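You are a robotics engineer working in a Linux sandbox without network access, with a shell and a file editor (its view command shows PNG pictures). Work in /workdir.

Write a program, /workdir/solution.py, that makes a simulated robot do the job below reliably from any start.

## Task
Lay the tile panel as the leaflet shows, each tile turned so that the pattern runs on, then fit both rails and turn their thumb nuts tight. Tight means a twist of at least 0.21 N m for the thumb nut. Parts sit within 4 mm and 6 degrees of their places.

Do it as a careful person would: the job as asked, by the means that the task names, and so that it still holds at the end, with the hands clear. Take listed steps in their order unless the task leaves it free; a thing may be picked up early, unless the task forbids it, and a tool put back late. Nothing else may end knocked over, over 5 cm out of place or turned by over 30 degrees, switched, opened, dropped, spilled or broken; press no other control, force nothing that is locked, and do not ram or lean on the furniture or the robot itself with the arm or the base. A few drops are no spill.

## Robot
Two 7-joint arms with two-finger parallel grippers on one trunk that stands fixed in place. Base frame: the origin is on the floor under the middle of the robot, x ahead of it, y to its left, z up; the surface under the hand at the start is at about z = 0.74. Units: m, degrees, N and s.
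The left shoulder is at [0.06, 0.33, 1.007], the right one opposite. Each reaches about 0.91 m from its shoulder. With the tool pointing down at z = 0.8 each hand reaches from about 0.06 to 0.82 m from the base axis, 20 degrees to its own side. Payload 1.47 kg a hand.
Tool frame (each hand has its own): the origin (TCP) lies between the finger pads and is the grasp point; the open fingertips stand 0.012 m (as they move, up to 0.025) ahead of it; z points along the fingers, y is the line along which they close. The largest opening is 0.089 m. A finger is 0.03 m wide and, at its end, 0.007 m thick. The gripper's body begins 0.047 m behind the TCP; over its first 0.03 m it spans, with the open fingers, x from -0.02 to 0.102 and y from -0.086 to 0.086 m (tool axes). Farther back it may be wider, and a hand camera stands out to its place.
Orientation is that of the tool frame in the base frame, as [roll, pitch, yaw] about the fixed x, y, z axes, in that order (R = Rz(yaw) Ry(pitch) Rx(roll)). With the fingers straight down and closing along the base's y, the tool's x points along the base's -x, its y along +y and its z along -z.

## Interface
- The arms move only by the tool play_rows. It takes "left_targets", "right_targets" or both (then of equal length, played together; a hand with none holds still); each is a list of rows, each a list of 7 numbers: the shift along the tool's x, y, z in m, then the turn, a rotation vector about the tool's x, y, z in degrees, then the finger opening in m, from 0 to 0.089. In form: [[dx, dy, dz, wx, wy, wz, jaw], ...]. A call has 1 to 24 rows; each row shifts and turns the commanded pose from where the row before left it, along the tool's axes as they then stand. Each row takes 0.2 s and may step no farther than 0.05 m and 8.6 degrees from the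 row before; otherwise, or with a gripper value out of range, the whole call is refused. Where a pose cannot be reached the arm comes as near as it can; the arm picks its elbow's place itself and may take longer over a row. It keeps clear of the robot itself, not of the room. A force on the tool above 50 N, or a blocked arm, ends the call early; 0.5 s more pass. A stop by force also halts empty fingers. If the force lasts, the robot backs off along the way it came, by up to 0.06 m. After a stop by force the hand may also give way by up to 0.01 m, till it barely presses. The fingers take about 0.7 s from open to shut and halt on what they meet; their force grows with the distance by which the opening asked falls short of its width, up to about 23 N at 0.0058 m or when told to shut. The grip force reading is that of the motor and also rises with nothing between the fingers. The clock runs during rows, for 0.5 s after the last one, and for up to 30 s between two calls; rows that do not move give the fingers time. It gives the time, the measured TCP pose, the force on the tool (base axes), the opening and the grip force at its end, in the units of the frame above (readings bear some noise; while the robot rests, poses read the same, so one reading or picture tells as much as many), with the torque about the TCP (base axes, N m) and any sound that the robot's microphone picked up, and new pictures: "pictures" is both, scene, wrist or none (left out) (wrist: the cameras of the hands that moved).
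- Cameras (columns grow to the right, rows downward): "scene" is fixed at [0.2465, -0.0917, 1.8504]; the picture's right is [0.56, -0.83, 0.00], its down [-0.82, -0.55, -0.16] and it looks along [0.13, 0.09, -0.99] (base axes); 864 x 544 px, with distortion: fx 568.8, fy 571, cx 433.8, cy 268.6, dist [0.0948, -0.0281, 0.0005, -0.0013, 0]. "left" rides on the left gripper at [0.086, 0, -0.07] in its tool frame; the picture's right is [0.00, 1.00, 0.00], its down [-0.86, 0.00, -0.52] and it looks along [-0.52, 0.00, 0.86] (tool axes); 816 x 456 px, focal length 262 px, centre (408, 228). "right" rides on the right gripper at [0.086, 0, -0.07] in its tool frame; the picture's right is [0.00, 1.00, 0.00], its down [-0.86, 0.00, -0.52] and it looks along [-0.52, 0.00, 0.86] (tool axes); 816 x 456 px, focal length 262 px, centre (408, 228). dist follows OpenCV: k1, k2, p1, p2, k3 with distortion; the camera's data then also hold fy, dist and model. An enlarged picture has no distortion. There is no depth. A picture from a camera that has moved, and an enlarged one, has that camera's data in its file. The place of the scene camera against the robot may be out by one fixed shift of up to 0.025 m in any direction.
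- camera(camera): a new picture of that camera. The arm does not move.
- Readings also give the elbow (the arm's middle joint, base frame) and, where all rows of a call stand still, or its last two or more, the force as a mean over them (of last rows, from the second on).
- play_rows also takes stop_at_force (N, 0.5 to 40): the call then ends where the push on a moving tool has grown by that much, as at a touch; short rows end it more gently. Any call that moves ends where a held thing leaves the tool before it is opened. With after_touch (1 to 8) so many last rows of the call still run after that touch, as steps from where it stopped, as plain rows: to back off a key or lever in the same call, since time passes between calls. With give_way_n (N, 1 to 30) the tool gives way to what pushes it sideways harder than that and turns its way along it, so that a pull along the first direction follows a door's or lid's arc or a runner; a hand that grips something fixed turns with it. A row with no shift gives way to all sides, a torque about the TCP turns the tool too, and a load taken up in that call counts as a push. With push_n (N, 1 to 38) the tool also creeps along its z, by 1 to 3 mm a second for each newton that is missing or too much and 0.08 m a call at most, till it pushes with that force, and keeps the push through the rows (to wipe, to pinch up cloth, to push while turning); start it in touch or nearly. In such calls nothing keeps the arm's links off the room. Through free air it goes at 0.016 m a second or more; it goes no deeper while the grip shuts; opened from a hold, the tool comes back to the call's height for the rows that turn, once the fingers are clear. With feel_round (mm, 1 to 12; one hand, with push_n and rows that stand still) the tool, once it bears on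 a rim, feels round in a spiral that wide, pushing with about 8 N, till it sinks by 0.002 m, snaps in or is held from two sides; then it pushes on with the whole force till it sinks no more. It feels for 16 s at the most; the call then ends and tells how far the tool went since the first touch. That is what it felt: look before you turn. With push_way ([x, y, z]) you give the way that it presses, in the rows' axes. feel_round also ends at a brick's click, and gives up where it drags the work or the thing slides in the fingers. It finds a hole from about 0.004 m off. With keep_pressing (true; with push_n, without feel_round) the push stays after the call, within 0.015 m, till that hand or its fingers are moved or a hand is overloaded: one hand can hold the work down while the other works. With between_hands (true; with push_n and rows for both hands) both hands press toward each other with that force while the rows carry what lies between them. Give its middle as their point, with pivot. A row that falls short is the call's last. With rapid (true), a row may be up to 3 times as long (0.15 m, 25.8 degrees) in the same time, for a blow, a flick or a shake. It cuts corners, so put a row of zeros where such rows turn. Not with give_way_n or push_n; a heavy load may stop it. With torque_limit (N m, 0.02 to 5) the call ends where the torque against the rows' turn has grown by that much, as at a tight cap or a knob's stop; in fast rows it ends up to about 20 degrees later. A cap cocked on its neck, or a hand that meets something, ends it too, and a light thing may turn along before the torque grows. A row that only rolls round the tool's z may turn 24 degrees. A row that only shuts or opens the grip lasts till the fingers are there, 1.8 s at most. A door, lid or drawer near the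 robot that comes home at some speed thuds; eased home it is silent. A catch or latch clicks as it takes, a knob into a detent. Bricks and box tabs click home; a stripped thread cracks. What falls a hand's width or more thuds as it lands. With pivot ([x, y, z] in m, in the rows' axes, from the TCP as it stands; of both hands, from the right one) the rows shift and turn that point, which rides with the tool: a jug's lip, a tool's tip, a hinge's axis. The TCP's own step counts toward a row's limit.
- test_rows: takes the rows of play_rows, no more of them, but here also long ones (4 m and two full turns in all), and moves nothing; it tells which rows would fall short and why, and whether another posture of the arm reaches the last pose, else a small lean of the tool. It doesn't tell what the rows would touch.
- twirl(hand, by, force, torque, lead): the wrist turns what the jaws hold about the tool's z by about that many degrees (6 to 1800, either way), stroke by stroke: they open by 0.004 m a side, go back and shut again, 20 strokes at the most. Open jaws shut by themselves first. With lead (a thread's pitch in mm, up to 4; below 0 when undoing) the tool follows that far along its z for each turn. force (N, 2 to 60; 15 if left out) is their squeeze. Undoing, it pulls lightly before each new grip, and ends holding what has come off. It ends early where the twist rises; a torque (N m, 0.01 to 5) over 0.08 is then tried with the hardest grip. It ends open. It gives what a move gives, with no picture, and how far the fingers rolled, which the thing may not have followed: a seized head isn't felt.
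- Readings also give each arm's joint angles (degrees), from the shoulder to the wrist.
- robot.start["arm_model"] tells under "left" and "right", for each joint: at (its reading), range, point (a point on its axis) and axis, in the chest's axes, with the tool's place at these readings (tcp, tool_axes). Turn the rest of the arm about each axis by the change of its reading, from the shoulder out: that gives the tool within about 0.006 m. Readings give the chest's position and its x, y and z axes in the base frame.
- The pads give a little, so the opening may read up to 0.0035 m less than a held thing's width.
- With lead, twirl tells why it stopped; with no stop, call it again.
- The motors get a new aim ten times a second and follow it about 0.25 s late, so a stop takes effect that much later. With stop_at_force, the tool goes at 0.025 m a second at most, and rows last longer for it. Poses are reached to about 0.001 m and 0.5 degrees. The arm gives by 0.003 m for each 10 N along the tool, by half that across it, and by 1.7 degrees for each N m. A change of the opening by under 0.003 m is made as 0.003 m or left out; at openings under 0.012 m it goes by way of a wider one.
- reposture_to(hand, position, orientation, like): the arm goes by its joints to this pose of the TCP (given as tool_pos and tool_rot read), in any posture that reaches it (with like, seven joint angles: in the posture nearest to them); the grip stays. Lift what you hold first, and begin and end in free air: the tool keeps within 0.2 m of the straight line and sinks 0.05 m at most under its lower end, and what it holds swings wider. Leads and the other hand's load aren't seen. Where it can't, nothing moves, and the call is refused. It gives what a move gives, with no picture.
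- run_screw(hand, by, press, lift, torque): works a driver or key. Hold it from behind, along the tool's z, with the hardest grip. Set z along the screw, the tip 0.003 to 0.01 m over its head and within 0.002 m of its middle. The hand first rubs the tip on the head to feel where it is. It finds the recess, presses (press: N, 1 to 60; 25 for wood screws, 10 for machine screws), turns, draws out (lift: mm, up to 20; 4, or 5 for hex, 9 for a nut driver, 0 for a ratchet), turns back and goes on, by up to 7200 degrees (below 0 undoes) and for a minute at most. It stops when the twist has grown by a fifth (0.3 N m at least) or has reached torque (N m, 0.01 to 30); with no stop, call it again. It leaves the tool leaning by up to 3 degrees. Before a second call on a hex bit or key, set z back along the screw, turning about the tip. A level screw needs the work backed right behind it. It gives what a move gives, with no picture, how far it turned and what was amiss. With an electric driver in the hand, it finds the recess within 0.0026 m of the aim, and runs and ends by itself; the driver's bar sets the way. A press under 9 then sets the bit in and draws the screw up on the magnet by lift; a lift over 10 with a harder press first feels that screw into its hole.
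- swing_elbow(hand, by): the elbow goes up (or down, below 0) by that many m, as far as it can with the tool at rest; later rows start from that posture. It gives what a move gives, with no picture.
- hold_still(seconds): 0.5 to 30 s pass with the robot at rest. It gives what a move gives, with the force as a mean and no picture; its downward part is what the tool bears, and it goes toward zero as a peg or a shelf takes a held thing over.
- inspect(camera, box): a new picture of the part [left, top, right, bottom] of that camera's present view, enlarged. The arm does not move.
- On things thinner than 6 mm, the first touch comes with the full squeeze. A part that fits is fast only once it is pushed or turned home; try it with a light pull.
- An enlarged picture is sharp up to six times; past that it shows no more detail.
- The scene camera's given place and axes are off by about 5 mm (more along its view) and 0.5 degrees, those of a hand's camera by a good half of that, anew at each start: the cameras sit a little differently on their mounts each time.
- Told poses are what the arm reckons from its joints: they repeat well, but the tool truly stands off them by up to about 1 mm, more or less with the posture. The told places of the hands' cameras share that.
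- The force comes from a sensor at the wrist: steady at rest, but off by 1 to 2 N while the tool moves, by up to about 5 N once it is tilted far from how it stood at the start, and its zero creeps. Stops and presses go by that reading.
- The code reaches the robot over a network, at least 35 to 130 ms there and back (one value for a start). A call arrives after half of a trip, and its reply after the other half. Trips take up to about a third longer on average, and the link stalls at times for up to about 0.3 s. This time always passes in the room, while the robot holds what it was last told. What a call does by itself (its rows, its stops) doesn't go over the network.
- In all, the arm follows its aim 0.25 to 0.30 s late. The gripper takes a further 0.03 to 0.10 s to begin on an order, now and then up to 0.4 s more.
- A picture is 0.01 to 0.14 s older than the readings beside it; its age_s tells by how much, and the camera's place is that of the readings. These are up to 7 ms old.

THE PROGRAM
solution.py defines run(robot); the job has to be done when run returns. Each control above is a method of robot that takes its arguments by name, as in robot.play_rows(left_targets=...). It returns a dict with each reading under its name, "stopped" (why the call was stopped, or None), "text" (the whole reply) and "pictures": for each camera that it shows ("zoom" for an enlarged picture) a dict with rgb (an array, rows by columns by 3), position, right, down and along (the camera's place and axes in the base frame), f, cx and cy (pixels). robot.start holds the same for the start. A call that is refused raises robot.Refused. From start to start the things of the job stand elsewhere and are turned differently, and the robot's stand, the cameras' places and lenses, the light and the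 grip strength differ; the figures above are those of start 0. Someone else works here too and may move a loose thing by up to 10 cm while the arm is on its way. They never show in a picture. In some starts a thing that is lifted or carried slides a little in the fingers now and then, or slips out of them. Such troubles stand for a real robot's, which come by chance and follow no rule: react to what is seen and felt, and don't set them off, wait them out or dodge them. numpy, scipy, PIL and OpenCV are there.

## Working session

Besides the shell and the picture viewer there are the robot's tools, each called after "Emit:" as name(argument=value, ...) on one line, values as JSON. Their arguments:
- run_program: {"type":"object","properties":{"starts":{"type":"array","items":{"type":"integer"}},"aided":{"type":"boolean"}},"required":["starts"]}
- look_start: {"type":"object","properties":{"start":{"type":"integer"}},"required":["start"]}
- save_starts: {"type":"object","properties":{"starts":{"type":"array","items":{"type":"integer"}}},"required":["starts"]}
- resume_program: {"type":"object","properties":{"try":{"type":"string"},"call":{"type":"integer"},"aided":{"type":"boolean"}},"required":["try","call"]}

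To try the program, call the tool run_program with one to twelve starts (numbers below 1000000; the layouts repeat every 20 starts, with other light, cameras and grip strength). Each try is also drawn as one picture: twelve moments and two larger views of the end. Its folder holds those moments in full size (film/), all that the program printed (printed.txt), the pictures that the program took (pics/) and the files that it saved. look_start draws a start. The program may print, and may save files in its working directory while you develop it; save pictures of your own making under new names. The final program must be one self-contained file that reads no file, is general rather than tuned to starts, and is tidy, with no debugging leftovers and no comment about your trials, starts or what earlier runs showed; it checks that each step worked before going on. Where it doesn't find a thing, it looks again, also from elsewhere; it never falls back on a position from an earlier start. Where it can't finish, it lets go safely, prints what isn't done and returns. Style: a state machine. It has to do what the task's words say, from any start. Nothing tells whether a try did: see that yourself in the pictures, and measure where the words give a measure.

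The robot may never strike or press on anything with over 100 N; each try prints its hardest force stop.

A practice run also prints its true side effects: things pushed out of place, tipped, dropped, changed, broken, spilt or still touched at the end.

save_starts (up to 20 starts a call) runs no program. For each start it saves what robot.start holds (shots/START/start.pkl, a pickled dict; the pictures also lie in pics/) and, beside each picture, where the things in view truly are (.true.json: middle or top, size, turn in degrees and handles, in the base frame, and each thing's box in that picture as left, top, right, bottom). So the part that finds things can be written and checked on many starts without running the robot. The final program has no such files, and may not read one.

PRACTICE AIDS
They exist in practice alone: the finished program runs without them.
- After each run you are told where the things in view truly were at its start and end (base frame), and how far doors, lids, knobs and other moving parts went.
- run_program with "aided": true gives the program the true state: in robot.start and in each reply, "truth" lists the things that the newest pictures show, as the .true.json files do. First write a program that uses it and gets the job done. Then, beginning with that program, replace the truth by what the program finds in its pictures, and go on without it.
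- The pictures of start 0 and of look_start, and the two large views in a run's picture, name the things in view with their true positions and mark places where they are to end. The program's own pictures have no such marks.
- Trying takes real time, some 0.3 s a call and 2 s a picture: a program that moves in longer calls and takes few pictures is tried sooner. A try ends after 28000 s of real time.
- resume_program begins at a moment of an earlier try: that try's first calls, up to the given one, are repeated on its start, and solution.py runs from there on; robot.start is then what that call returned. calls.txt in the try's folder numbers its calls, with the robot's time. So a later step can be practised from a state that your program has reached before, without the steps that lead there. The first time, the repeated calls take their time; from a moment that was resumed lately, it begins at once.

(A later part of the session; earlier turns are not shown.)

```bash
cd /workdir && cat src/p6_arm.py src/p7_room.py
```

```text
# ---------------------------------------------------------------- the arms

WIDE_BOX = [130, 0, 686, 310]         # the part of a hand camera's view that is free of fingers
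TRAVEL_Z = TABLE_Z + 0.16
TOUCH = 4.0                           # N


class Setback(Exception):
    """A step did not work out; the job lets go safely, looks again and goes on."""


def path(A, B, spin=None, step=0.04):
    """Poses on the straight way from A to B; spin is the turn about the vertical to take."""
    spin = 0.0 if spin is None else spin
    rest = logr(A[:3, :3].T @ rz(-spin) @ B[:3, :3])
    shift = B[:3, 3] - A[:3, 3]
    n = int(np.ceil(max(np.linalg.norm(shift) / step, 1e-6,
                        (abs(spin) + np.degrees(np.linalg.norm(rest))) / 8)))
    return [pose(A[:3, 3] + t * shift, rz(t * spin) @ A[:3, :3] @ rotv(t * rest))
            for t in np.arange(1, n + 1) / n]


def backed(T, distance):
    """A tool pose drawn back along its fingers."""
    return shifted(T, -distance * T[:3, 2])


def raised(T, z):
    return shifted(T, max(0.0, z - T[2, 3]) * UP)


def view_pose(target, heading, lean, distance, above=15.0):
    """The tool pose that shows target so many degrees above the middle of the picture."""
    R = hand_axes(heading, lean)
    sight = R @ ry(above) @ CAMERA_MOUNT[:3, 2]
    return pose(np.asarray(target) - distance * sight - R @ CAMERA_MOUNT[:3, 3], R)


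class Arm:
    """One arm with its gripper and its camera."""

    def __init__(self, robot, side):
        self.robot, self.side, self.sign = robot, side, 1 if side == "left" else -1
        model = robot.start["arm_model"][side]
        chest = pose(robot.start["chest position"], np.array(robot.start["chest axes"]).T)
        self.zero, self.limits = np.radians(model["at"]), np.radians(model["range"])
        self.points = apply(chest, model["point"])
        self.axes = np.array(model["axis"]) @ chest[:3, :3].T
        self.home = chest @ pose(model["tcp"], np.array(model["tool_axes"]).T)
        self.mount, self.gain, self.frame = CAMERA_MOUNT, 1.0, None
        self.jaw, self.parked = JAW_OPEN, False
        self.read(robot.start)
        self.aim = self.tool

    def read(self, reply):
        turn = Rotation.from_euler("xyz", reply[self.side + "_tool_rot"], degrees=True)
        self.tool = pose(reply[self.side + "_tool_pos"], turn.as_matrix())
        self.joints = np.radians(reply[self.side + "_joint angles"])
        self.force = np.array(reply[self.side + "_wrist_force"])
        self.width = reply[self.side + "_grip_width"]
        self.stopped, self.text = reply.get("stopped"), reply.get("text", "")

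    def forward(self, q):
        """The tool's pose and the Jacobian at the joint angles q (radians)."""
        T, axes, points = np.eye(4), [], []
        for axis, point, angle in zip(self.axes, self.points, q - self.zero):
            axes.append(T[:3, :3] @ axis)
            points.append(apply(T, point))
            R = rotv(axis * angle)
            T = T @ pose(point - R @ point, R)
        T = T @ self.home
        return T, np.vstack([np.cross(axes, T[:3, 3] - np.array(points)).T, np.array(axes).T])

    def posture(self, T):
        """Joint angles with the elbow up that reach T well inside their limits, or None."""
        out = T[:3, 3] - self.points[0]
        q = np.array([np.arctan2(out[1], out[0]) * self.axes[0][2], 0.2, 0, 1.5, 0, 1.3, 0])
        at, J = self.forward(q)
        x = at[:3, :3].T @ T[:3, 0]
        q[6] = np.arctan2(x[1], x[0]) * np.sign(J[3:, 6] @ at[:3, 2])
        for _ in range(40):
            at, J = self.forward(q)
            error = np.r_[T[:3, 3] - at[:3, 3], 0.3 * logr(T[:3, :3] @ at[:3, :3].T), -0.02 * q[2]]
            J = np.vstack([J[:3], 0.3 * J[3:], 0.02 * np.eye(7)[2]])
            step = np.linalg.solve(J.T @ J + 1e-4 * np.eye(7), J.T @ error)
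            q += step * min(1, 0.4 / max(1e-9, np.abs(step).max()))
            q[6] = wrap(q[6], 2 * np.pi)
            q[:6] = np.clip(q[:6], self.limits[:6, 0] + 0.06, self.limits[:6, 1] - 0.06)
            if np.abs(step).max() < 2e-3:
                break
        inside = self.limits[6, 0] + 0.15 < q[6] < self.limits[6, 1] - 0.15
        return q if inside and q[3] > 0.4 and np.linalg.norm(error[:6]) < MM else None

    def reaches(self, *poses):
        return all(self.posture(T) is not None for T in poses)

    def spin_to(self, T):
        """The turn about the vertical that leads to T without passing the wrist's end stop."""
        q = self.posture(T)
        if q is None:
            raise Setback(f"the {self.side} arm can't reach that pose")
        by_joints = np.degrees(self.forward(self.joints)[1][5] @ (q - self.joints))
        return by_joints + wrap(yaw_of(T @ inv(self.aim)) - by_joints)

    def play(self, poses, **options):
        """Plays the poses as rows; tells whether they ran to their end."""
        self.parked = False
        for first in range(0, len(poses), 24):
            part = [self.aim] + poses[first:first + 24]
            rows = [[*map(float, D[:3, 3]), *map(float, np.degrees(logr(D[:3, :3]))), self.jaw]
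                    for D in (inv(A) @ B for A, B in zip(part, part[1:]))]
            self.read(self.robot.play_rows(**{self.side + "_targets": rows}, **options))
            self.aim = part[-1]
            if self.stopped or "push_n" in options:
                self.aim = pose(self.tool[:3, 3], part[0][:3, :3])
                if turn_between(self.aim, self.tool) > 1.5:
                    self.aim = self.tool
            if self.stopped:
                return False
        return True

    def arrived(self):
        off, turned = self.tool[:3, 3] - self.aim[:3, 3], turn_between(self.tool, self.aim)
        if np.linalg.norm(off) > 1.2 * MM or turned > 0.6:
            self.aim = self.tool
        if self.stopped or np.linalg.norm(off) > 6 * MM or turned > 4:
            raise Setback(f"the {self.side} arm did not arrive: {self.stopped or 'it fell short'}")

    def move(self, *targets, jaw=None, spin=None, step=0.04):
        """Goes through free air by way of the targets, and comes to rest."""
        self.jaw = self.jaw if jaw is None else float(jaw)
        poses = [self.aim]
        for T in targets:
            poses += path(poses[-1], T, spin, step) + [T]
        self.play(poses[1:])
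        self.arrived()

    def feel(self, T, force=TOUCH, step=4 * MM):
        """Goes slowly toward T; tells whether something stopped the hand on the way."""
        return not self.play(path(self.aim, T, step=step), stop_at_force=force)

    def grip(self, jaw):
        self.jaw = float(jaw)
        self.play([self.aim, self.aim])

    def holds(self, width):
        return self.jaw == 0 and width - 5 * MM < self.width < width + 3 * MM

    def travel(self, T, jaw=None):
        """Goes to T by way of a height that clears everything on the table."""
        high = raised(T, TRAVEL_Z)
        q = self.posture(high)
        if q is None:
            raise Setback(f"the {self.side} arm can't reach that pose")
        if self.aim[2, 3] < TRAVEL_Z - 5 * MM:
            self.move(raised(self.aim, TRAVEL_Z))
        self.read(self.robot.reposture_to(
            hand=self.side, position=high[:3, 3].tolist(), like=np.degrees(q).tolist(),
            orientation=Rotation.from_matrix(T[:3, :3]).as_euler("xyz", degrees=True).tolist()))
        self.aim = high
        self.move(T, jaw=jaw)

    def park(self):
        if not self.parked:
            self.travel(pose([0.3, 0.55 * self.sign, TABLE_Z + 0.3], hand_axes(0)), JAW_OPEN)
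            self.parked = True

    def picture(self, box=None):
        if box is None:
            shot = self.robot.camera(camera=self.side)["pictures"][self.side]
        else:
            shot = self.robot.inspect(camera=self.side, box=box)["pictures"]["zoom"]
        return Picture(shot, self.tool, self.mount, self.width, self.gain)

    def close_up(self, points, margin):
        """An enlarged picture of the points, with a margin (metres) round them."""
        view = self.robot.start["pictures"][self.side]
        size = np.array(np.shape(view["rgb"])[1::-1])
        seen = apply(inv(self.tool @ self.mount), np.atleast_2d(points))
        uv = view["f"] * seen[:, :2] / seen[:, 2:] + [view["cx"], view["cy"]]
        spare = view["f"] * margin / seen[:, 2:]
        low, high = (uv - spare).min(0), (uv + spare).max(0)
        half = size * np.clip(((high - low) / size).max(), 1 / 6, 1) / 2
        middle = np.clip((low + high) / 2, half, size - half)
        return self.picture([int(v) for v in np.r_[middle - half, middle + half]])


# ---------------------------------------------------------------- places and free room

@dataclass(eq=False)
class Part:
    """A loose part: a tile of some colour, a rail or a nut."""
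    kind: str
    pose: np.ndarray
    examined: bool = False            # a nut's pose is known only after a close look


@dataclass(eq=False)
class Place:
    """Where a part belongs, in the panel's frame, and where one was last seen there."""
    name: str
    kind: str
    pose: np.ndarray
    gaps: tuple = ()                  # the axes along which a tile can be laid short and pushed
    seen: np.ndarray = None
    done: bool = False
    tries: int = 0
    pushes: int = 0


SIZES = {**{c: (TILE, TILE, TILE_H) for c in COLOURS}, "rail": (RAIL_L, RAIL_W, RAIL_H),
         "nut": (NUT_FLATS, NUT_FLATS, NUT_H)}


def panel_places():
    """The leaflet's steps in their order: the rows from far to near, the rails, the nuts."""
    places, at = [], FIELD - TILE / 2 - 0.3 * MM - (TILE + 0.35 * MM) * np.arange(4)
    for row, col in itertools.product(range(4), repeat=2):
        rim = np.array([row in (0, 3), col in (0, 3)])
        colour = COLOURS[2 - rim.sum()]
        x, y = np.sign([at[row], at[col]]) * (rim if colour == "blue" else 1)
        yaw = np.degrees(np.arctan2(y, x)) - (0 if colour == "blue" else 45)
        gaps = [axis for axis, (own, other) in enumerate([(row, col), (col, row)])
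                if own < 3 or other == 3]
        places.append(Place(f"the {colour} tile in row {row + 1}, column {col + 1}", colour,
                            pose([at[row], at[col], TILE_H], rz(yaw)), tuple(gaps)))
    for kind, z in (("rail", RAIL_H), ("nut", RAIL_H + NUT_H)):
        places.append(Place(f"the right {kind}", kind, pose([0, -POST_LINE, z])))
        places.append(Place(f"the near {kind}", kind, pose([-POST_LINE, 0, z], rz(90))))
    return places


def block(T, low, high):
    """An obstacle: the box from low to high in the frame T."""
    low, high = np.array(low, float), np.array(high, float)
    return inv(T @ pose((low + high) / 2)), np.abs(high - low) / 2


def corners_of(kind, T):
    x, y, z = SIZES[kind]
    return apply(T, grid([-x / 2, x / 2], [-y / 2, y / 2], [-z, 0]))


def part_block(kind, T):
    x, y, z = SIZES[kind]
    return block(T, (-x / 2, -y / 2, -z), (x / 2, y / 2, 0))


def fixed_blocks(frame, leaflet):
    """The table, the board, the frame with its cleats and posts, and the leaflet."""
    x, y = BOARD_HALF
    r, cleat = 3 * MM, PLATE + 11 * MM
    boxes = [((-2, -2, -1), (2, 2, -PLATE_H - BOARD_H)), ((-x, -y, -0.1), (x, y, -PLATE_H)),
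             ((-PLATE, -PLATE, -0.1), (PLATE, PLATE, 0)),
             ((-PLATE, -PLATE, -0.1), (-FIELD, -FIELD, BAR_H))]
    pairs = [((FIELD, -PLATE, -0.1), (PLATE, PLATE, BAR_H)),
             ((-POST_LINE - r, -r, -0.1), (-POST_LINE + r, r, STUD_H)),
             ((-POST_LINE - r, PIN_AT - r, -0.1), (-POST_LINE + r, PIN_AT + r, PIN_H))]
    pairs += [((-cleat, k * 0.083, -0.1), (cleat, k * 0.121, -2 * MM)) for k in (-1, 1)]
    boxes += pairs + [[(b, a, z) for a, b, z in box] for box in pairs]
    blocks = [block(frame, *box) for box in boxes]
    if leaflet is not None:
        w, h = LEAFLET_HALF
        blocks.append(block(leaflet @ pose(R=ry(-45)), (0, -w - 0.01, -0.16),
                            (h * np.sqrt(2) + 0.01, w + 0.01, 0.008)))
    return blocks


def hand_points(jaw):
    """Points on the fingers and on the gripper's body, in the tool's frame."""
    across, tip = np.linspace(-0.015, 0.015, 9), tip_reach(jaw)
    half = np.vstack([
        grid(across, jaw / 2 + np.array([0, 3.5, 7]) * MM, tip - np.array([0, 4]) * MM),
        grid(across, jaw / 2 + np.array([0, 0.5, 1]) * FINGER, tip - np.array([8, 13, 18]) * MM),
        grid(across[::2], jaw / 2 + np.array([0, 17]) * MM, tip - np.array([25, 32, 40]) * MM),
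        grid([-0.02, 0, 0.02], [jaw / 2 + 0.025], [tip - 0.045]),
        grid([-0.02, 0.02], np.linspace(0, jaw / 2 + 0.042, 5), [-0.047, -0.077]),
        grid([0.06, 0.08, 0.102], [0, 0.025, 0.05], [-0.047, -0.077]),
        grid([-0.045, 0.045], [0, 0.025, 0.05], [-0.077, -0.12, -0.16, -0.2, -0.25])])
    return np.vstack([half, half * [1, -1, 1]])


def part_points(kind):
    x, y, z = SIZES[kind]
    if kind == "nut":
        return np.vstack(NUT_RIMS)
    return grid(np.linspace(-x / 2, x / 2, int(x / 0.008)), np.linspace(-y / 2, y / 2, 5), [-z, 0])


def clearance(points, blocks):
    """The least distance from the points to the blocks; negative inside one."""
    frames, halves = (np.array(column) for column in zip(*blocks))
    out = np.abs(points @ frames[:, :3, :3].transpose(0, 2, 1) + frames[:, None, :3, 3])
    out -= halves[:, None]
    return np.min(np.linalg.norm(np.maximum(out, 0), axis=-1) + np.minimum(out.max(-1), 0))


def top_grip(kind, turn, depth):
    """The tool's pose in a part's frame, with the fingertips depth below its top face."""
    return pose((tip_reach(SIZES[kind][1]) - depth) * UP, hand_axes(turn))
```

```bash
cd /workdir && cat src/p8_plan.py
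```

```text
# ---------------------------------------------------------------- what is known, and what to take

GAP = 19 * MM                         # room for a finger beside a tile that is being laid
CARRY_Z = TABLE_Z + 0.06              # height of a carried part's underside
GRIP_DEPTHS = {"tile": (12, 10, 7, 5.5), "rail": (4.5,), "nut": (9, 7, 5.5)}
NUT_TILT = 20.0                       # a nut that leans more is stood up before it is fitted


@dataclass(eq=False)
class Plan:
    """How a part is taken and where it goes: to its place, or else to a spot aside."""
    arm: Arm
    part: Part
    grip: np.ndarray                  # the tool's pose in the part's frame
    opening: float
    goal: np.ndarray                  # the part's pose at the end of the carry
    cost: float
    place: Place = None
    gap: int = None

    @property
    def take(self):
        return self.part.pose @ self.grip

    @property
    def put(self):
        return self.goal @ self.grip

    @property
    def hover(self):
        return raised(backed(self.take, 0.045), TABLE_Z + 0.085)


class Bench:
    """The parts and places as they were last seen."""

    def __init__(self):
        self.places, self.loose, self.leaflet = panel_places(), [], None
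        self.mishaps = []             # tool poses at which a grip went wrong

    def things(self, arm, without=None):
        """The kind and pose of every part, loose or in its place."""
        return ([(p.kind, p.pose) for p in self.loose if p is not without]
                + [(p.kind, arm.frame @ p.seen) for p in self.places if p.seen is not None])

    def blocks(self, arm, without=None):
        return (fixed_blocks(arm.frame, self.leaflet)
                + [part_block(*thing) for thing in self.things(arm, without)])

    def on_frame(self, arm):
        """The loose parts that lie on the frame."""
        return [p for p in self.loose
                if np.abs(apply(inv(arm.frame), p.pose[:3, 3])[:2]).max() < PLATE + 5 * MM]

    def update(self, arm, pic, kinds, found):
        """Puts the parts found in a picture in the stead of those that it ought to show."""
        def in_view(part):
            return pic.shows(corners_of(part.kind, part.pose)[1::2]).all()

        def same(part, kind, T, distance, turn=180):
            p = pic.on_plane(pic.project(part.pose[:3, 3]), T[2, 3])
            return (part.kind == kind and np.linalg.norm(p - T[:3, 3]) < distance and abs(
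                wrap(yaw_of(part.pose) - yaw_of(T), 360 if kind in COLOURS else 180)) <= turn)

        placed = [(p.kind, arm.frame @ p.seen) for p in self.places if p.seen is not None]
        found = [p for p in found if not any(same(p, *thing, 0.01, 15) for thing in placed)]
        found = [p for p in found
                 if in_view(p) or not any(same(p, q.kind, q.pose, 0.025) for q in self.loose)]
        self.loose = [q for q in self.loose if q.kind not in kinds or not (
            any(same(p, q.kind, q.pose, 0.025) for p in found)
            or in_view(q) and apart(q.pose, pic.camera) < 0.3)] + found

    def see_tiles(self, arm, pic):
        self.update(arm, pic, COLOURS, [Part(*tile) for tile in find_tiles(pic, arm.frame)])

    def see_all(self, arm, pic):
        self.see_tiles(arm, pic)
        self.update(arm, pic, ["rail"], [Part("rail", T) for T in find_rails(pic, arm.frame)])
        others = [corners_of(*thing) for thing in self.things(arm) if thing[0] != "nut"]
        others += [corners_of("nut", arm.frame @ p.seen) for p in self.places[18:]
                   if p.seen is not None]
        others.append(apply(arm.frame, grid(*[[-PLATE, -FIELD]] * 2, [0, BAR_H])))
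        nuts = []
        for p in nut_candidates(pic, arm.frame[2, 3] - PLATE_H + NUT_H / 2, others):
            level = resting(pic, pose(p), arm.frame, NUT_H / 2)
            nuts.append(Part("nut", shifted(pose(p) if level is None else level, NUT_H / 2 * UP)))
        self.update(arm, pic, ["nut"], nuts)

    def room_for(self, arm, part, grip):
        """The opening that leaves the hand most room at a grip, and that room."""
        width, blocks, T = SIZES[part.kind][1], self.blocks(arm, part), part.pose @ grip
        shut = clearance(apply(T, hand_points(width)), blocks)
        rooms = [(min(shut, side - MM, clearance(apply(T, hand_points(width + 2 * side)), blocks)),
                  side) for side in (8 * MM, 5.5 * MM, 3.5 * MM)]
        room, side = max(rooms, key=lambda r: (min(r[0], 3.5 * MM), r[1]))
        return width + 2 * side, room

    def top_grips(self, arm, part):
        """Grips from above as (turn, grip, opening, cost), at the best depth for each turn."""
        family = "tile" if part.kind in COLOURS else part.kind
        depths = np.array(GRIP_DEPTHS[family]) * MM
        for turn in np.arange(0, 360, {"tile": 90, "rail": 180, "nut": 30}[family]):
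            options = []
            for depth in depths:
                grip = top_grip(part.kind, turn, depth)
                opening, room = self.room_for(arm, part, grip)
                cost = (depths[0] - depth) / MM / 2 + max(0, 3 - room / MM) ** 2
                if room > -MM:
                    options.append((turn, grip, opening, cost))
                if room > 3 * MM:
                    break
            if options:
                yield min(options, key=lambda option: option[-1])

    def strain(self, arm, T):
        """A cost for a tool pose that is far out, close to the trunk or has failed before."""
        out = np.linalg.norm(T[:2, 3] - arm.points[0][:2])
        nose = apply(T, [0.1, 0, -0.07])[0]
        failed = sum(apart(T, U) < 0.02 and turn_between(T, U) < 40 for U in self.mishaps)
        return 10 * out + 100 * max(0, out - 0.62) + 100 * max(0, 0.22 - nose) + 6 * failed

    def plans_to_fit(self, arm, part, place):
        """Ways to take a part and bring it straight to its place."""
        for turn, grip, opening, cost in self.top_grips(arm, part):
            if part.kind in COLOURS:
                gap = int(abs((place.pose @ grip)[1, 1]) > 0.7)
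                goals = [shifted(place.pose, -GAP * np.eye(3)[gap])] if gap in place.gaps else []
            else:
                gap, goals = None, [place.pose @ pose(R=rz(k)) for k in (0, 180)]
            for goal in goals:
                plan = Plan(arm, part, grip, opening, arm.frame @ goal, cost, place, gap)
                plan.cost += self.strain(arm, plan.take) + 1.5 * self.strain(arm, plan.put)
                yield plan

    def free_spot(self, arm, part, out=0.2):
        """A flat spot on the arm's side of the board with room for a part and the fingers."""
        near = apply(arm.frame, [-0.03, out * arm.sign, 0])
        half = np.array(SIZES[part.kind][:2]) / 2 if part.kind == "rail" else np.full(2, 0.03)
        spots = grid(np.arange(-0.12, 0.121, 0.02), np.arange(-0.38, 0.381, 0.02), [-PLATE_H])
        spots = apply(arm.frame, spots[np.all(np.abs(spots[:, :2]) + half + 0.01 < BOARD_HALF, 1)])
        patch = grid(*[np.linspace(-h, h, 1 + int(h / 0.008)) for h in half], [0])
        blocks = self.blocks(arm, part)[2:]
        rooms = np.array([clearance(p + patch + 2 * MM * UP, blocks) for p in spots])
        costs = np.linalg.norm((spots - near)[:, :2], axis=1) - 30 * np.minimum(rooms, 0.03)
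        return spots[np.argmin(costs)]

    def plans_to_set_aside(self, arm, part):
        """Ways to put a part flat on the board, where it can be taken as it is needed."""
        spot = self.free_spot(arm, part) + SIZES[part.kind][2] * UP
        for turn, grip, opening, cost in self.top_grips(arm, part):
            for yaw in (0, 180) if part.kind == "rail" else (0, 90, 180, 270):
                plan = Plan(arm, part, grip, opening, pose(spot, rz(yaw)), cost)
                plan.cost += self.strain(arm, plan.take) + self.strain(arm, plan.put)
                yield plan

    def plans_to_stand_up(self, arm, part):
        """Ways to take a fallen nut by its flats and put it down nearer to upright."""
        tilt, axis = tilt_of(part.pose), part.pose[:3, 2]
        spot = self.free_spot(arm, part, 0.3)
        blocks, hand = self.blocks(arm, part), hand_points(NUT_FLATS + 0.01)
        middle = apply(part.pose, [0, 0, -NUT_DISC / 2])
        bearing = np.degrees(np.arctan2(axis[1], axis[0]))
        for way in (1, -1):
            for bearing in np.arange(0, 360, 30) if tilt > 170 else [bearing]:
                heading = bearing + (0 if way > 0 else 180)
                for back, reach, over in itertools.product(
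                        np.arange(-10, 26 if way > 0 else 56, 5), (5 * MM, 7 * MM, 9 * MM),
                        np.arange(10, 56 if way > 0 else 26, 5)):
                    R = hand_axes(heading, -way * back)
                    take = pose(middle + R @ [4 * MM, 0, reach - tip_reach(NUT_FLATS)], R)
                    grip = inv(part.pose) @ take
                    left = tilt - back - over
                    if left < 0 or back + over < min(tilt - 10, 45):
                        continue
                    if clearance(apply(take, hand), blocks) < MM:
                        continue
                    for end in (0, 90 * arm.sign, -90 * arm.sign):
                        goal = pose(R=hand_axes(end, way * over)) @ inv(grip)
                        points = apply(goal, part_points("nut"))
                        goal = shifted(goal, spot - [*points.mean(0)[:2], points[:, 2].min()])
                        plan = Plan(arm, part, grip, NUT_FLATS + 0.012, goal, left - reach / MM)
                        if clearance(apply(plan.put, hand), blocks) > 0:
                            plan.cost += self.strain(arm, take) + self.strain(arm, plan.put)
                            yield plan


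def best_plan(plans):
    """The cheapest plan whose poses its arm can reach."""
    for plan in sorted(plans, key=lambda plan: plan.cost):
        if plan.arm.reaches(plan.take, raised(plan.hover, TRAVEL_Z), plan.put,
                            raised(plan.put, TRAVEL_Z)):
            return plan
    return None
```

```bash
cd /workdir && cat src/p9_job.py; cat src/dev.py; cat build.sh lg.sh
```

```text
# ---------------------------------------------------------------- the state machine

class Job:
    """Each state is a method that does one step, checks it and returns the next state."""

    def __init__(self, robot):
        self.robot, self.bench = robot, Bench()
        self.arms = [Arm(robot, "left"), Arm(robot, "right")]
        self.arm, self.plan = self.arms[0], None
        self.setbacks, self.searches = 0, 0

    def run(self):
        state = self.calibrate
        while state is not None:
            try:
                state = state()
            except (Setback, self.robot.Refused) as trouble:
                print(f"Setback in {state.__name__}: {trouble}")
                self.setbacks += 1
                state = self.recover if state != self.finish and self.setbacks < 80 else None
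        undone = [place.name for place in self.bench.places if not place.done]
        print("Not done: " + "; ".join(undone) if undone else "The panel is laid and fastened.")

    def use(self, arm):
        for other in self.arms:
            if other is not arm:
                other.park()
        self.arm = arm
        return arm

    def view(self, arm, target, headings, lean=16, distance=0.42, box=WIDE_BOX):
        """A picture of target from the first of the headings that the arm reaches, or None."""
        for share, heading in itertools.product((1, 0.85, 0.7), headings):
            T = view_pose(target, heading, lean, share * distance)
            if arm.reaches(T, raised(T, TRAVEL_Z)):
                self.use(arm).travel(T, JAW_OPEN)
                return arm.picture(box)
        return None

    def look_at(self, arm, target, headings, distance):
        pic = self.view(arm, target, headings, distance=distance)
        if pic is not None:
            self.bench.see_all(arm, pic)

    # ---- finding things

    def calibrate(self):
        """Each arm finds the frame, feels its height and fits its camera's seat to it."""
        for arm in self.arms:
            if arm.frame is not None:
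                continue
            for x, y in ((0.48, 0.04), (0.4, 0.2), (0.56, -0.12), (0.4, -0.12), (0.56, 0.2)):
                pic = self.view(arm, [x, y * arm.sign + 0.02, TABLE_Z], [0])
                frame = None if pic is None else find_frame(pic)
                if frame is not None:
                    break
            else:
                print("The tile frame was not found.")
                return self.finish
            arm.gain, pics = white_balance(pic, frame), [pic]
            for heading, x, y, distance in ((0, 0, 0.1, 0.3), (90, 0, 0.04, 0.3),
                                            (180, 0, 0.04, 0.3), (-90, 0, 0.04, 0.3),
                                            (-90, 0.03, -0.04, 0.2), (0, -0.06, 0.03, 0.2),
                                            (90, -0.03, 0.04, 0.2)):
                pics.append(self.view(arm, apply(frame, [x, y * arm.sign, 0]), [heading * arm.sign],
                                      12 if distance > 0.25 else 0, distance, [60, 0, 756, 389]))
            pics = [pic for pic in pics if pic is not None]
            above = pose(frame[:3, 3] + (tip_reach(0) + 0.03) * UP, hand_axes(0))
            arm.travel(above, 0)
            if not arm.feel(shifted(above, -0.05 * UP), step=2.5 * MM):
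                raise Setback("the fingers did not meet the plate")
            frame[2, 3] = arm.tool[2, 3] - tip_reach(0)
            arm.move(above)
            frame, agree, seat = fit_pose(
                pics, lambda eye: FRAME_EDGES, frame, np.array([10, 7, 5, 3, 2, 1.2, 0.8]) * MM,
                lift=0.01 * MM, lean=0.02, mount=(5 * MM, 1.0))
            if agree < 0.6:
                raise Setback("the views of the frame don't agree")
            arm.frame, arm.mount = pose(frame[:3, 3], rz(yaw_of(frame))), seat
            if self.bench.leaflet is None:
                pic = self.view(arm, apply(frame, [0.2, 0, 0]), [0], 45, 0.42, None)
                self.bench.leaflet = None if pic is None else find_leaflet(pic, arm.frame)
        return self.survey

    def survey(self):
        for arm in sorted(self.arms, key=lambda arm: arm is not self.arm):
            self.look_at(arm, apply(arm.frame, [0, 0.34 * arm.sign, 0]), [90 * arm.sign, 0], 0.42)
        return self.choose

    def search(self):
        """Looks from further places for a part that is missing or can't be taken."""
        spots = [(x, y * side) for y in (0.15, 0.38, 0.58) for x in (-0.1, 0.13) for side in (1, -1)]
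        if self.searches >= 2 * len(spots):
            return self.finish
        x, y = spots[self.searches % len(spots)]
        arm = self.arms[int(y < 0)]
        headings = [0, 90 * arm.sign][::1 if self.searches < len(spots) else -1]
        self.searches += 1
        self.look_at(arm, apply(arm.frame, [x, y, 0]), headings, 0.33)
        return self.choose

    def inspect(self, arm):
        """Looks down on the frame and notes what lies in each place."""
        pic = self.view(arm, apply(arm.frame, [0, 0.01 * arm.sign, 0]), [0], 16, 0.3)
        if pic is None:
            raise Setback("the frame can't be seen from above")
        railed = any(p.kind == "rail" and p.tries for p in self.bench.places)
        edges = BAR_EDGES if railed else np.vstack([BAR_EDGES, PLATE_EDGES])
        frame, agree, _ = fit_pose([pic], lambda eye: edges, arm.frame,
                                   np.array([4, 2.5, 1.5, 1]) * MM, lift=0.3 * MM, lean=0.05)
        if agree < 0.5:
            frame = arm.frame
        missing = []
        for place in self.bench.places[:18]:
            if place.tries == 0:
                continue
            T = place.pose if place.seen is None else place.seen
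            T = frame @ pose([*T[:2, 3], place.pose[2, 3]], rz(yaw_of(T)))
            if place.kind == "rail":
                T = fit_rail(pic, T, (4, 2.5, 1.5, 1), **LEVEL)
            else:
                T = fit_tile(pic, place.kind, T, level=True)
            before, place.seen = place.seen, None if T is None else inv(frame) @ T
            if place.seen is None or not self.lies_within(place, 0.024, 10):
                place.seen = None
                missing.append((place, before))
        self.bench.see_all(arm, pic)
        for place, before in missing:
            if any(apart(p.pose, frame @ place.pose) < 0.07 + 0.1 * (place.kind == "rail")
                   and p.pose[2, 3] > frame[2, 3] + TILE_H + 4 * MM for p in self.bench.loose):
                place.seen = before if place.done else None
        for place in self.bench.places[:18]:
            place.done = place.done and self.lies_within(place, 3.3 * MM, 4.5)

    @staticmethod
    def lies_within(place, distance, turn):
        return place.seen is not None and apart(place.pose, place.seen) < distance and abs(
            wrap(yaw_of(place.seen) - yaw_of(place.pose), 180 if place.kind == "rail" else 360)) < turn

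    # ---- taking a part

    def next_place(self):
        return next((place for place in self.bench.places if not place.done), None)

    def plan_for(self, parts, place=None):
        """The best way to bring one of the parts to a place; failing that, to a spot aside."""
        bench, pairs = self.bench, list(itertools.product(self.arms, parts))
        fallen = [p for p in parts if p.kind == "nut" and tilt_of(p.pose) > NUT_TILT]
        plan = place and best_plan(plan for arm, part in pairs if part not in fallen
                                   for plan in bench.plans_to_fit(arm, part, place))
        return plan or best_plan(plan for arm, part in pairs for plan in (
            bench.plans_to_stand_up if part in fallen else bench.plans_to_set_aside)(arm, part))

    def choose(self):
        """Decides what comes next: clearing the frame, then the first place that isn't done."""
        place = self.next_place()
        self.plan = self.plan_for(self.bench.on_frame(self.arm))
        if self.plan is None:
            if place is None or place.tries > 8:
                return self.finish
            if place.seen is not None:
                return self.adjust_tile if place.kind in COLOURS else self.press_rail
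            self.plan = self.plan_for([p for p in self.bench.loose if p.kind == place.kind], place)
        if self.plan is None:
            return self.search
        unsure = self.plan.part.kind == "nut" and not self.plan.part.examined
        return self.examine_nut if unsure else self.approach

    def examine_nut(self):
        """Looks at a nut from two sides to tell how it lies."""
        arm, part, pics = self.use(self.plan.arm), self.plan.part, []
        near = apply(part.pose, NUT_MIDDLE)
        for heading in np.array([0, 90, -90, 180, 45, -45]) * arm.sign:
            T = view_pose(near, heading, 0, 0.2, -16)
            if len(pics) < 2 and arm.reaches(T, raised(T, TRAVEL_Z)):
                arm.travel(T, JAW_OPEN)
                pics.append(arm.close_up(near, 0.035))
        T = find_nut(pics, near) if len(pics) == 2 else None
        if T is None:
            self.bench.loose.remove(part)
            raise Setback("no nut is where one seemed to be")
        part.pose, part.examined = T, True
        return self.choose

    def approach(self):
        """Hovers over the part and looks again, since it may have been moved."""
        plan = self.plan
        arm, part = self.use(plan.arm), plan.part
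        arm.travel(plan.hover, plan.opening if part.kind != "rail" else 0.06)
        before = part.pose
        if part.kind in COLOURS:
            self.bench.see_tiles(arm, arm.close_up(before[:3, 3], 0.085))
            part = next((p for p in self.bench.loose if p is not part and p.kind == part.kind
                         and apart(p.pose, before) < 0.025), None)
            T = None if part is None else part.pose
        elif part.kind == "rail":
            pic = arm.close_up(apply(before, grid([-0.1, 0.1], [0], [0])), 0.02)
            T = fit_rail(pic, before, lean=(2.0, 4.0))
        else:
            view = brass_view(arm.close_up(before[:3, 3], 0.03))
            T, agree = fit_nut([view], before, lift=0.5 * MM, lean=2.0)
            T = T if agree > 0.6 else None
        if T is None:
            self.bench.mishaps.append(plan.take)
            raise Setback("the part is no longer where it was")
        part.pose, plan.part = T, part
        plan.opening, room = self.bench.room_for(arm, part, plan.grip)
        if apart(T, before) > 0.012 or turn_between(T, before) > 12 or room < -MM:
            self.bench.mishaps.append(plan.take)
            return self.choose
        return self.grasp

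    def grasp(self):
        plan, arm = self.plan, self.arm
        self.bench.mishaps.append(plan.take)
        arm.move(backed(plan.take, 0.022), jaw=plan.opening)
        if arm.feel(plan.take) and np.linalg.norm((arm.tool - plan.take)[:3, 3]) > 2 * MM:
            raise Setback("a finger came down on something")
        arm.grip(0)
        if not arm.holds(SIZES[plan.part.kind][1]):
            raise Setback(f"the fingers shut at {arm.width / MM:.1f} mm")
        self.bench.mishaps.pop()
        self.bench.loose.remove(plan.part)
        return self.carry

    def carry(self):
        """Carries the part low, but clear of everything, to above its goal."""
        plan, arm = self.plan, self.arm
        points = apply(inv(plan.grip), part_points(plan.part.kind))
        points = np.vstack([points, hand_points(arm.width)])
        blocks = self.bench.blocks(arm)
        for height in CARRY_Z + np.array([0, 0.015, 0.04, 0.08, 0.14]):
            start, end = (shifted(T, (height - apply(T, points)[:, 2].min()) * UP)
                          for T in (arm.aim, plan.put))
            spin = arm.spin_to(end)
            if min(clearance(apply(T, points), blocks)
                   for T in path(start, end, spin, 0.02)) > 6 * MM:
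                break
        arm.move(start, step=0.015)
        arm.move(end, spin=spin, step=0.03)
        if not arm.holds(SIZES[plan.part.kind][1]):
            raise Setback("the part slipped out of the fingers")
        if plan.place is None:
            return self.set_aside
        return {"rail": self.fit_rail, "nut": self.start_nut}.get(plan.part.kind, self.lay_tile)

    def measure_grip(self):
        """Sees how the part now sits in the fingers."""
        plan, arm = self.plan, self.arm
        T = arm.tool @ inv(plan.grip)
        if plan.part.kind == "rail":
            pic = arm.close_up(apply(T, grid([-0.1, 0.1], [0], [0])), 0.015)
            T = fit_rail(pic, T, (4, 2.5, 1.5, 1, 0.6), lean=(0.3, 5.0))
        elif plan.part.kind == "nut":
            T, agree = fit_nut([brass_view(arm.close_up(T[:3, 3], 0.025))], T,
                               (3, 2, 1.2, 0.8), lean=5.0, lift=2 * MM)
            T = T if agree > 0.5 else None
        else:
            T = fit_tile(arm.close_up(T[:3, 3], 0.045), plan.part.kind, T)
        if T is None:
            raise Setback("the part doesn't sit in the fingers as it should")
        plan.grip = inv(T) @ arm.tool

    def let_go(self, side=3 * MM):
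        arm = self.arm
        arm.grip(SIZES[self.plan.part.kind][1] + 2 * side)
        arm.move(backed(arm.aim, 0.03))

    def set_aside(self):
        plan, arm = self.plan, self.arm
        arm.move(shifted(plan.put, 0.012 * UP), step=0.02)
        arm.feel(shifted(plan.put, -3 * MM * UP))
        arm.grip(SIZES[plan.part.kind][1] + 0.012)
        arm.move(shifted(backed(arm.aim, 0.02), 0.03 * UP), step=0.015)
        self.bench.loose.append(Part(plan.part.kind, plan.goal))
        self.look_at(arm, plan.goal[:3, 3], [0, 90 * arm.sign], 0.3)
        if apart(plan.part.pose, arm.frame) < 0.18:
            self.inspect(arm)
        return self.choose

    # ---- tiles

    def lay_tile(self):
        """Sets the tile down a finger's room short of its place and pushes it home."""
        plan, arm, place = self.plan, self.arm, self.plan.place
        self.measure_grip()
        if tilt_of(plan.put @ pose(R=FLIP)) > 10:
            raise Setback("the tile has tipped in the fingers")
        toward = arm.frame[:3, 1 - plan.gap]
        last = place is self.bench.places[15]
        put = shifted(plan.put, -0.6 * MM * toward) if last else plan.put
        height = (BAR_H + 1.5 * MM if last else 3 * MM) * UP
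        aside = shifted(put, height - 4 * MM * toward)
        arm.move(pose([*aside[:2, 3], arm.aim[2, 3]], aside[:3, :3]),
                 shifted(aside, (TILE_H + 4 * MM) * UP - height), step=0.02)
        if arm.feel(aside):
            raise Setback("the tile came down on something")
        if arm.feel(shifted(put, height), step=2 * MM):
            arm.move(shifted(arm.aim, -0.5 * MM * toward))
        arm.feel(shifted(arm.aim, -height - MM * UP), step=2.5 * MM)
        if arm.tool[2, 3] - put[2, 3] > 2.5 * MM:
            raise Setback("the tile does not reach the plate")
        place.tries, place.pushes = place.tries + 1, 0
        place.seen = inv(arm.frame) @ plan.goal
        self.let_go()
        self.push_tile(place, plan.gap)
        place.seen = place.pose
        return self.check_tile

    def push_tile(self, place, axis):
        """Pushes a tile along one of the panel's axes with the back of the shut fingers."""
        arm, reach = self.arm, TILE / 2 + FINGER
        along, across = np.eye(3)[axis], np.eye(3)[1 - axis]
        blocks, options = self.bench.blocks(arm), []
        for side, heading in itertools.product((0, -5, 5, -10, 10), (0, 180)):
            end = pose(place.pose[:3, 3] - reach * along + side * MM * across
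                       + (tip_reach(0) - 12.5 * MM) * UP, hand_axes(heading + 90 * (1 - axis)))
            corners = apply(place.seen, grid([-TILE / 2, TILE / 2], [-TILE / 2, TILE / 2], [0]))
            start = shifted(end, (corners[:, axis].min() - FINGER - 3.5 * MM - end[axis, 3]) * along)
            start, end = arm.frame @ start, arm.frame @ end
            if clearance(apply(start, hand_points(0)), blocks) > MM and arm.reaches(start, end):
                options.append((abs(side) + abs(arm.spin_to(start)) / 10, start, end))
        if not options:
            return
        _, start, end = min(options, key=lambda option: option[0])
        above = shifted(start, 0.03 * UP)
        if arm.aim[2, 3] > TRAVEL_Z:
            arm.travel(above, 0)
        else:
            arm.move(above, jaw=0, spin=arm.spin_to(above))
            arm.grip(0)
        arm.move(shifted(start, 0.016 * UP))
        if arm.feel(start):
            raise Setback("the fingers came down on something beside the tile")
        arm.feel(end, step=3 * MM)
        clear = shifted(arm.aim, -3 * MM * arm.frame[:3, axis])
        arm.move(clear, shifted(clear, 0.04 * UP))

    def check_tile(self):
        self.inspect(self.arm)
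        return self.choose

    def adjust_tile(self):
        """Accepts a tile that lies well; pushes one that lies short or askew."""
        place = self.next_place()
        corners = apply(place.seen, grid([-TILE / 2, TILE / 2], [-TILE / 2, TILE / 2], [0]))
        short = place.pose[:2, 3] - TILE / 2 - corners[:, :2].min(0)
        if short.max() < 1.3 * MM or place.pushes >= 3 and self.lies_within(place, 3 * MM, 4):
            place.done, self.searches = True, 0
            return self.choose
        place.pushes += 1
        if place.pushes > 5:
            self.bench.loose.append(Part(place.kind, self.arm.frame @ place.seen))
            place.seen = None
            return self.choose
        self.push_tile(place, int(np.argmax(short)))
        place.seen = place.pose
        return self.check_tile

    # ---- rails

    def fit_rail(self):
        plan, arm, place = self.plan, self.arm, self.plan.place
        self.measure_grip()
        over = shifted(plan.put, (STUD_H + 4 * MM) * UP)
        arm.move(pose([*over[:2, 3], arm.aim[2, 3]], over[:3, :3]), over)
        lowest = apply(plan.put, hand_points(RAIL_W))[:, 2].min() - arm.frame[2, 3]
        down = shifted(plan.put, (TILE_H + 0.7 * MM - lowest) * UP)
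        if arm.feel(down, 3.0, 2 * MM) and arm.tool[2, 3] - down[2, 3] > 1.5 * MM:
            raise Setback("the rail doesn't go over its posts")
        place.tries += 1
        place.seen = inv(arm.frame) @ plan.goal
        self.let_go()
        return self.press_rail

    def press_rail(self):
        """Presses the rail down on both sides of the stud, which also tells its height."""
        arm, place = self.arm, self.next_place()
        heights = []
        for along in (0.05, -0.05):
            tops = [arm.frame @ place.pose @ pose([along, 0, tip_reach(0)], hand_axes(heading))
                    for heading in (0, 180)]
            top = min((T for T in tops if arm.reaches(T)), key=lambda T: abs(arm.spin_to(T)))
            above = shifted(top, 0.03 * UP)
            arm.move(above, jaw=0, spin=arm.spin_to(above))
            arm.grip(0)
            arm.feel(shifted(top, -3 * MM * UP), 6.0)
            heights.append(arm.tool[2, 3] - top[2, 3])
            arm.move(above)
        self.inspect(arm)
        if max(heights) < 1.5 * MM and self.lies_within(place, 2.5 * MM, 2):
            place.done, self.searches = True, 0
            return self.choose
        place.seen = None
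        raise Setback("the rail does not lie flat on its posts")

    # ---- nuts

    def start_nut(self):
        return self.finish

    # ---- setbacks and the end

    def recover(self):
        """Puts down what the hand may hold, then looks at everything again."""
        arm, plan = self.arm, self.plan
        arm.aim = arm.tool
        held = plan is not None and plan.part not in self.bench.loose
        if held and arm.jaw == 0 and arm.width > 0.012:
            arm.move(raised(arm.aim, CARRY_Z + 0.04), step=0.015)
            spot = self.bench.free_spot(arm, plan.part)
            heading = 0 if plan.part.kind == "rail" else 90 * arm.sign
            above = pose([*spot[:2], arm.aim[2, 3]], hand_axes(heading))
            arm.move(above, spin=arm.spin_to(above), step=0.03)
            arm.feel(pose(spot + 0.02 * UP, above[:3, :3]))
        self.plan = None
        if arm.jaw == 0 and arm.width > 5 * MM:
            arm.grip(min(JAW_OPEN, arm.width + 0.012))
        arm.move(raised(backed(arm.aim, 0.02), TRAVEL_Z), step=0.02)
        if any(other.frame is None for other in self.arms):
            return self.calibrate
        here = arm.tool[:3, 3]
        if np.abs(apply(inv(arm.frame), here)[1]) > PLATE:
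            self.look_at(arm, [*here[:2], arm.frame[2, 3]], [90 * arm.sign, 0], 0.4)
        if np.abs(apply(inv(arm.frame), here)[1]) < PLATE + 0.1:
            self.inspect(arm)
        return self.choose if self.setbacks < 60 else self.finish

    def finish(self):
        for arm in sorted(self.arms, key=lambda arm: arm is not self.arm):
            arm.park()
        return None


def run(robot):
    Job(robot).run()


# ================================================================ development hooks
import pickle, time, traceback, functools
np.set_printoptions(precision=1, suppress=True, linewidth=170)
LOG = open('log.txt', 'w')
_print = print
CLOCK = [0.0]
def log(*a):
    LOG.write('%6.1f ' % CLOCK[0] + ' '.join(str(x) for x in a) + '\n'); LOG.flush()
def print(*a):
    log('!!', *a); _print('%.0f' % CLOCK[0], *[str(x)[:150] for x in a])
def fmt(T):
    return 'None' if T is None else '(%.1f %.1f %.1f y%.1f t%.1f)' % (*(T[:3, 3] * 1e3), yaw_of(T), tilt_of(T))
def fmt6(D):
    return '(%.2f %.2f %.2f | %.2f %.2f %.2f)' % (*(D[:3, 3] * 1e3), *np.degrees(logr(D[:3, :3])))
TRUTH = [None]; META = []
class Spy:
    def __init__(s, robot): s.r = robot; s.n = 0
    def __getattr__(s, name):
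        v = getattr(s.r, name)
        if name in ('start', 'Refused') or not callable(v): return v
        def call(**k):
            s.n += 1
            r = v(**k)
            CLOCK[0] = r.get('time', CLOCK[0])
            if r.get('truth'): TRUTH[0] = r['truth']
            if r.get('stopped') and 'as much as was asked' not in r['stopped']: log('   #%d stopped:' % s.n, r['stopped'][:160])
            t = r.get('text', '')
            for line in t.split('\n'):
                if any(w in line.lower() for w in ('sound', 'heard', 'thud', 'click', 'crack')) and not line.lower().strip().endswith('none'): log('   #%d SOUND' % s.n, line[:200])
            if name in ('twirl',) or 'push_n' in k: log('   #%d' % s.n, name, {a: b for a, b in k.items() if 'targets' not in a}, ' / '.join(l for l in t.split('\n') if not any(w in l for w in ('joint', 'elbow', 'chest')))[:900])
            return r
        return call
def _state(name):
    f = getattr(Job, name)
    @functools.wraps(f)
    def g(self, *a):
        if name != 'choose': log('#%d' % self.robot.n, name, self.arm.side)
        r = f(self, *a)
        h = HOOKS.get(name)
        if h: h(self, *a)
        return r
    setattr(Job, name, g)
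def truth_near(T, h=0.016):
    c = [t for t in TRUTH[0] or [] if 'centre' in t]
    if not c: return ''
    m = apply(T, [0, 0, -h / 2])
    t = min(c, key=lambda t: np.linalg.norm(np.array(t['centre']) - m))
    return 'truth-est %s' % np.round((np.array(t['centre']) - m) * 1e3, 1)
def h_cal(j):
    for a in j.arms:
        if a.frame is not None: log('  frame', a.side, fmt(a.frame), 'mount', fmt6(pose(a.mount[:3, 3] - CAMERA_MOUNT[:3, 3], a.mount[:3, :3] @ CAMERA_MOUNT[:3, :3].T)), a.gain)
    log('  leaflet', fmt(j.bench.leaflet))
def h_survey(j):
    log('  loose', ' '.join('%s%s' % (p.kind[:3], tuple(int(v) for v in p.pose[:2, 3] * 1e3)) for p in j.bench.loose))
def h_choose(j):
    p = j.plan
    if p: log('plan', p.arm.side, p.part.kind, fmt(p.part.pose), '->', p.place.name if p.place else 'aside ' + fmt(p.goal), 'grip', fmt(p.grip @ pose(R=FLIP)), 'open %.0f cost %.1f' % (p.opening * 1e3, p.cost), 'gap', p.gap)
def h_approach(j):
    log('  seen', fmt(j.plan.part.pose), truth_near(j.plan.part.pose, SIZES[j.plan.part.kind][2]), 'open %.0f' % (j.plan.opening * 1e3)); j.g0 = j.plan.grip
def h_grip(j):
    log('  in hand', fmt6(inv(j.plan.grip) @ j.g0 if 0 else pose(inv(j.plan.grip)[:3, 3] - inv(j.g0)[:3, 3], inv(j.plan.grip)[:3, :3] @ j.g0[:3, :3])), 'w %.1f' % (j.arm.width * 1e3), truth_near(j.arm.tool @ inv(j.plan.grip), SIZES[j.plan.part.kind][2]))
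def h_inspect(j, arm):
    log('  panel', ' '.join(('%d:%.1f,%.1f,%.1f' % (i, *((p.seen - p.pose)[:2, 3] * 1e3), wrap(yaw_of(p.seen) - yaw_of(p.pose), 180)) if p.seen is not None else '%d:None' % i) for i, p in enumerate(j.bench.places) if p.tries and (not p.done or i == 15 or i % 4 == 3 and not j.bench.places[i + 1].tries or p.kind == 'rail' or j.bench.places[15].tries and not j.bench.places[15].done)), 'loose', len(j.bench.loose))
HOOKS = dict(calibrate=h_cal, survey=h_survey, search=h_survey, choose=h_choose, approach=h_approach, measure_grip=h_grip, inspect=h_inspect)
for _n in [n for n, f in vars(Job).items() if callable(f) and not n.startswith('_') and n not in ('run', 'use', 'view', 'lies_within', 'look_at', 'let_go', 'next_place', 'plan_for') and not isinstance(f, staticmethod)]: _state(_n)
_feel = Arm.feel
def feel(self, T, *a, **k):
    r = _feel(self, T, *a, **k)
    log('   feel', 'HIT' if r else 'ok', 'off', (self.tool[:3, 3] - T[:3, 3]) * 1e3, 'F', self.force)
    return r
Arm.feel = feel
_picture = Arm.picture
def picture(self, box=None):
    p = _picture(self, box)
    META.append(dict(n=self.robot.n, tool=p.tool, mount=p.mount, jaw=p.jaw, gain=self.gain, frame=self.frame, side=self.side, truth=TRUTH[0], f=p.f, c=p.centre))
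    pickle.dump(META, open('meta.pkl', 'wb'))
    return p
Arm.picture = picture
RESUME = None
MAXSET = 6
_rec = Job.recover
def recover(self):
    if self.setbacks > MAXSET: return None
    return _rec(self)
Job.recover = recover
_choose = Job.choose
def choose(self):
    b = self.bench
    STATES[self.robot.n] = pickle.dumps(dict(arms=[(a.frame, a.mount, a.gain, a.jaw, a.parked, a.aim) for a in self.arms], arm=self.arms.index(self.arm), places=[vars(p) for p in b.places], loose=[vars(p) for p in b.loose], leaflet=b.leaflet, start=START[0]))
    pickle.dump(STATES, open('states.pkl', 'wb'))
    return _choose(self)
Job.choose = choose
STATES = {}; START = [None]
def make_job(robot):
    spy = Spy(robot)
    if RESUME:
        s = pickle.loads(pickle.load(open('/workdir/runs/%s/states.pkl' % RESUME[0], 'rb'))[RESUME[1]])
        spy.start = {**s['start'], **{k: v for k, v in robot.start.items() if k != 'pictures' and v is not None}}
        spy.n = RESUME[1]
    START[0] = {k: spy.start[k] for k in spy.start if k not in ('pictures', 'truth', 'text')}
    START[0]['pictures'] = {k: dict(f=v['f'], cx=v['cx'], cy=v['cy'], rgb=np.zeros((456, 816, 0))) for k, v in spy.start['pictures'].items()}
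    j = Job(spy)
    if RESUME:
        for a, v in zip(j.arms, s['arms']): a.frame, a.mount, a.gain, a.jaw, a.parked, a.aim = v
        j.arm = j.arms[s['arm']]; j.bench.leaflet = s['leaflet']
        for p, v in zip(j.bench.places, s['places']): vars(p).update({k: x for k, x in v.items() if k in ('seen', 'done', 'tries', 'pushes')})
        j.bench.loose = [Part(**v) for v in s['loose']]
        j.calibrate = j.choose
    return j
def run(robot):
    t0 = time.time()
    try:
        j = make_job(robot); j.run()
    except Exception:
        print(traceback.format_exc()[-140:]); log(traceback.format_exc())
    log('real %.0f cpu %.0f' % (time.time() - t0, time.process_time()))
#!/bin/sh
cd /workdir
if [ "$1" = final ]; then cat src/p[1-9]*.py > solution.py; else cat src/p[1-9]*.py src/dev.py > solution.py; fi
python -c "exec(open('/workdir/solution.py').read().replace(\"open('log.txt', 'w')\",\"open('/dev/null','w')\"))" && wc -l solution.py
#!/bin/sh
# compact log
grep -v -E "#[0-9]+ (grasp|carry|measure_grip|push_tile|check_tile|lay_tile|adjust_tile)|feel ok" /workdir/runs/$1/log.txt | cut -c1-${2:-170}
```

```bash
cd /workdir && ./build.sh
```

```text
1777 solution.py
```

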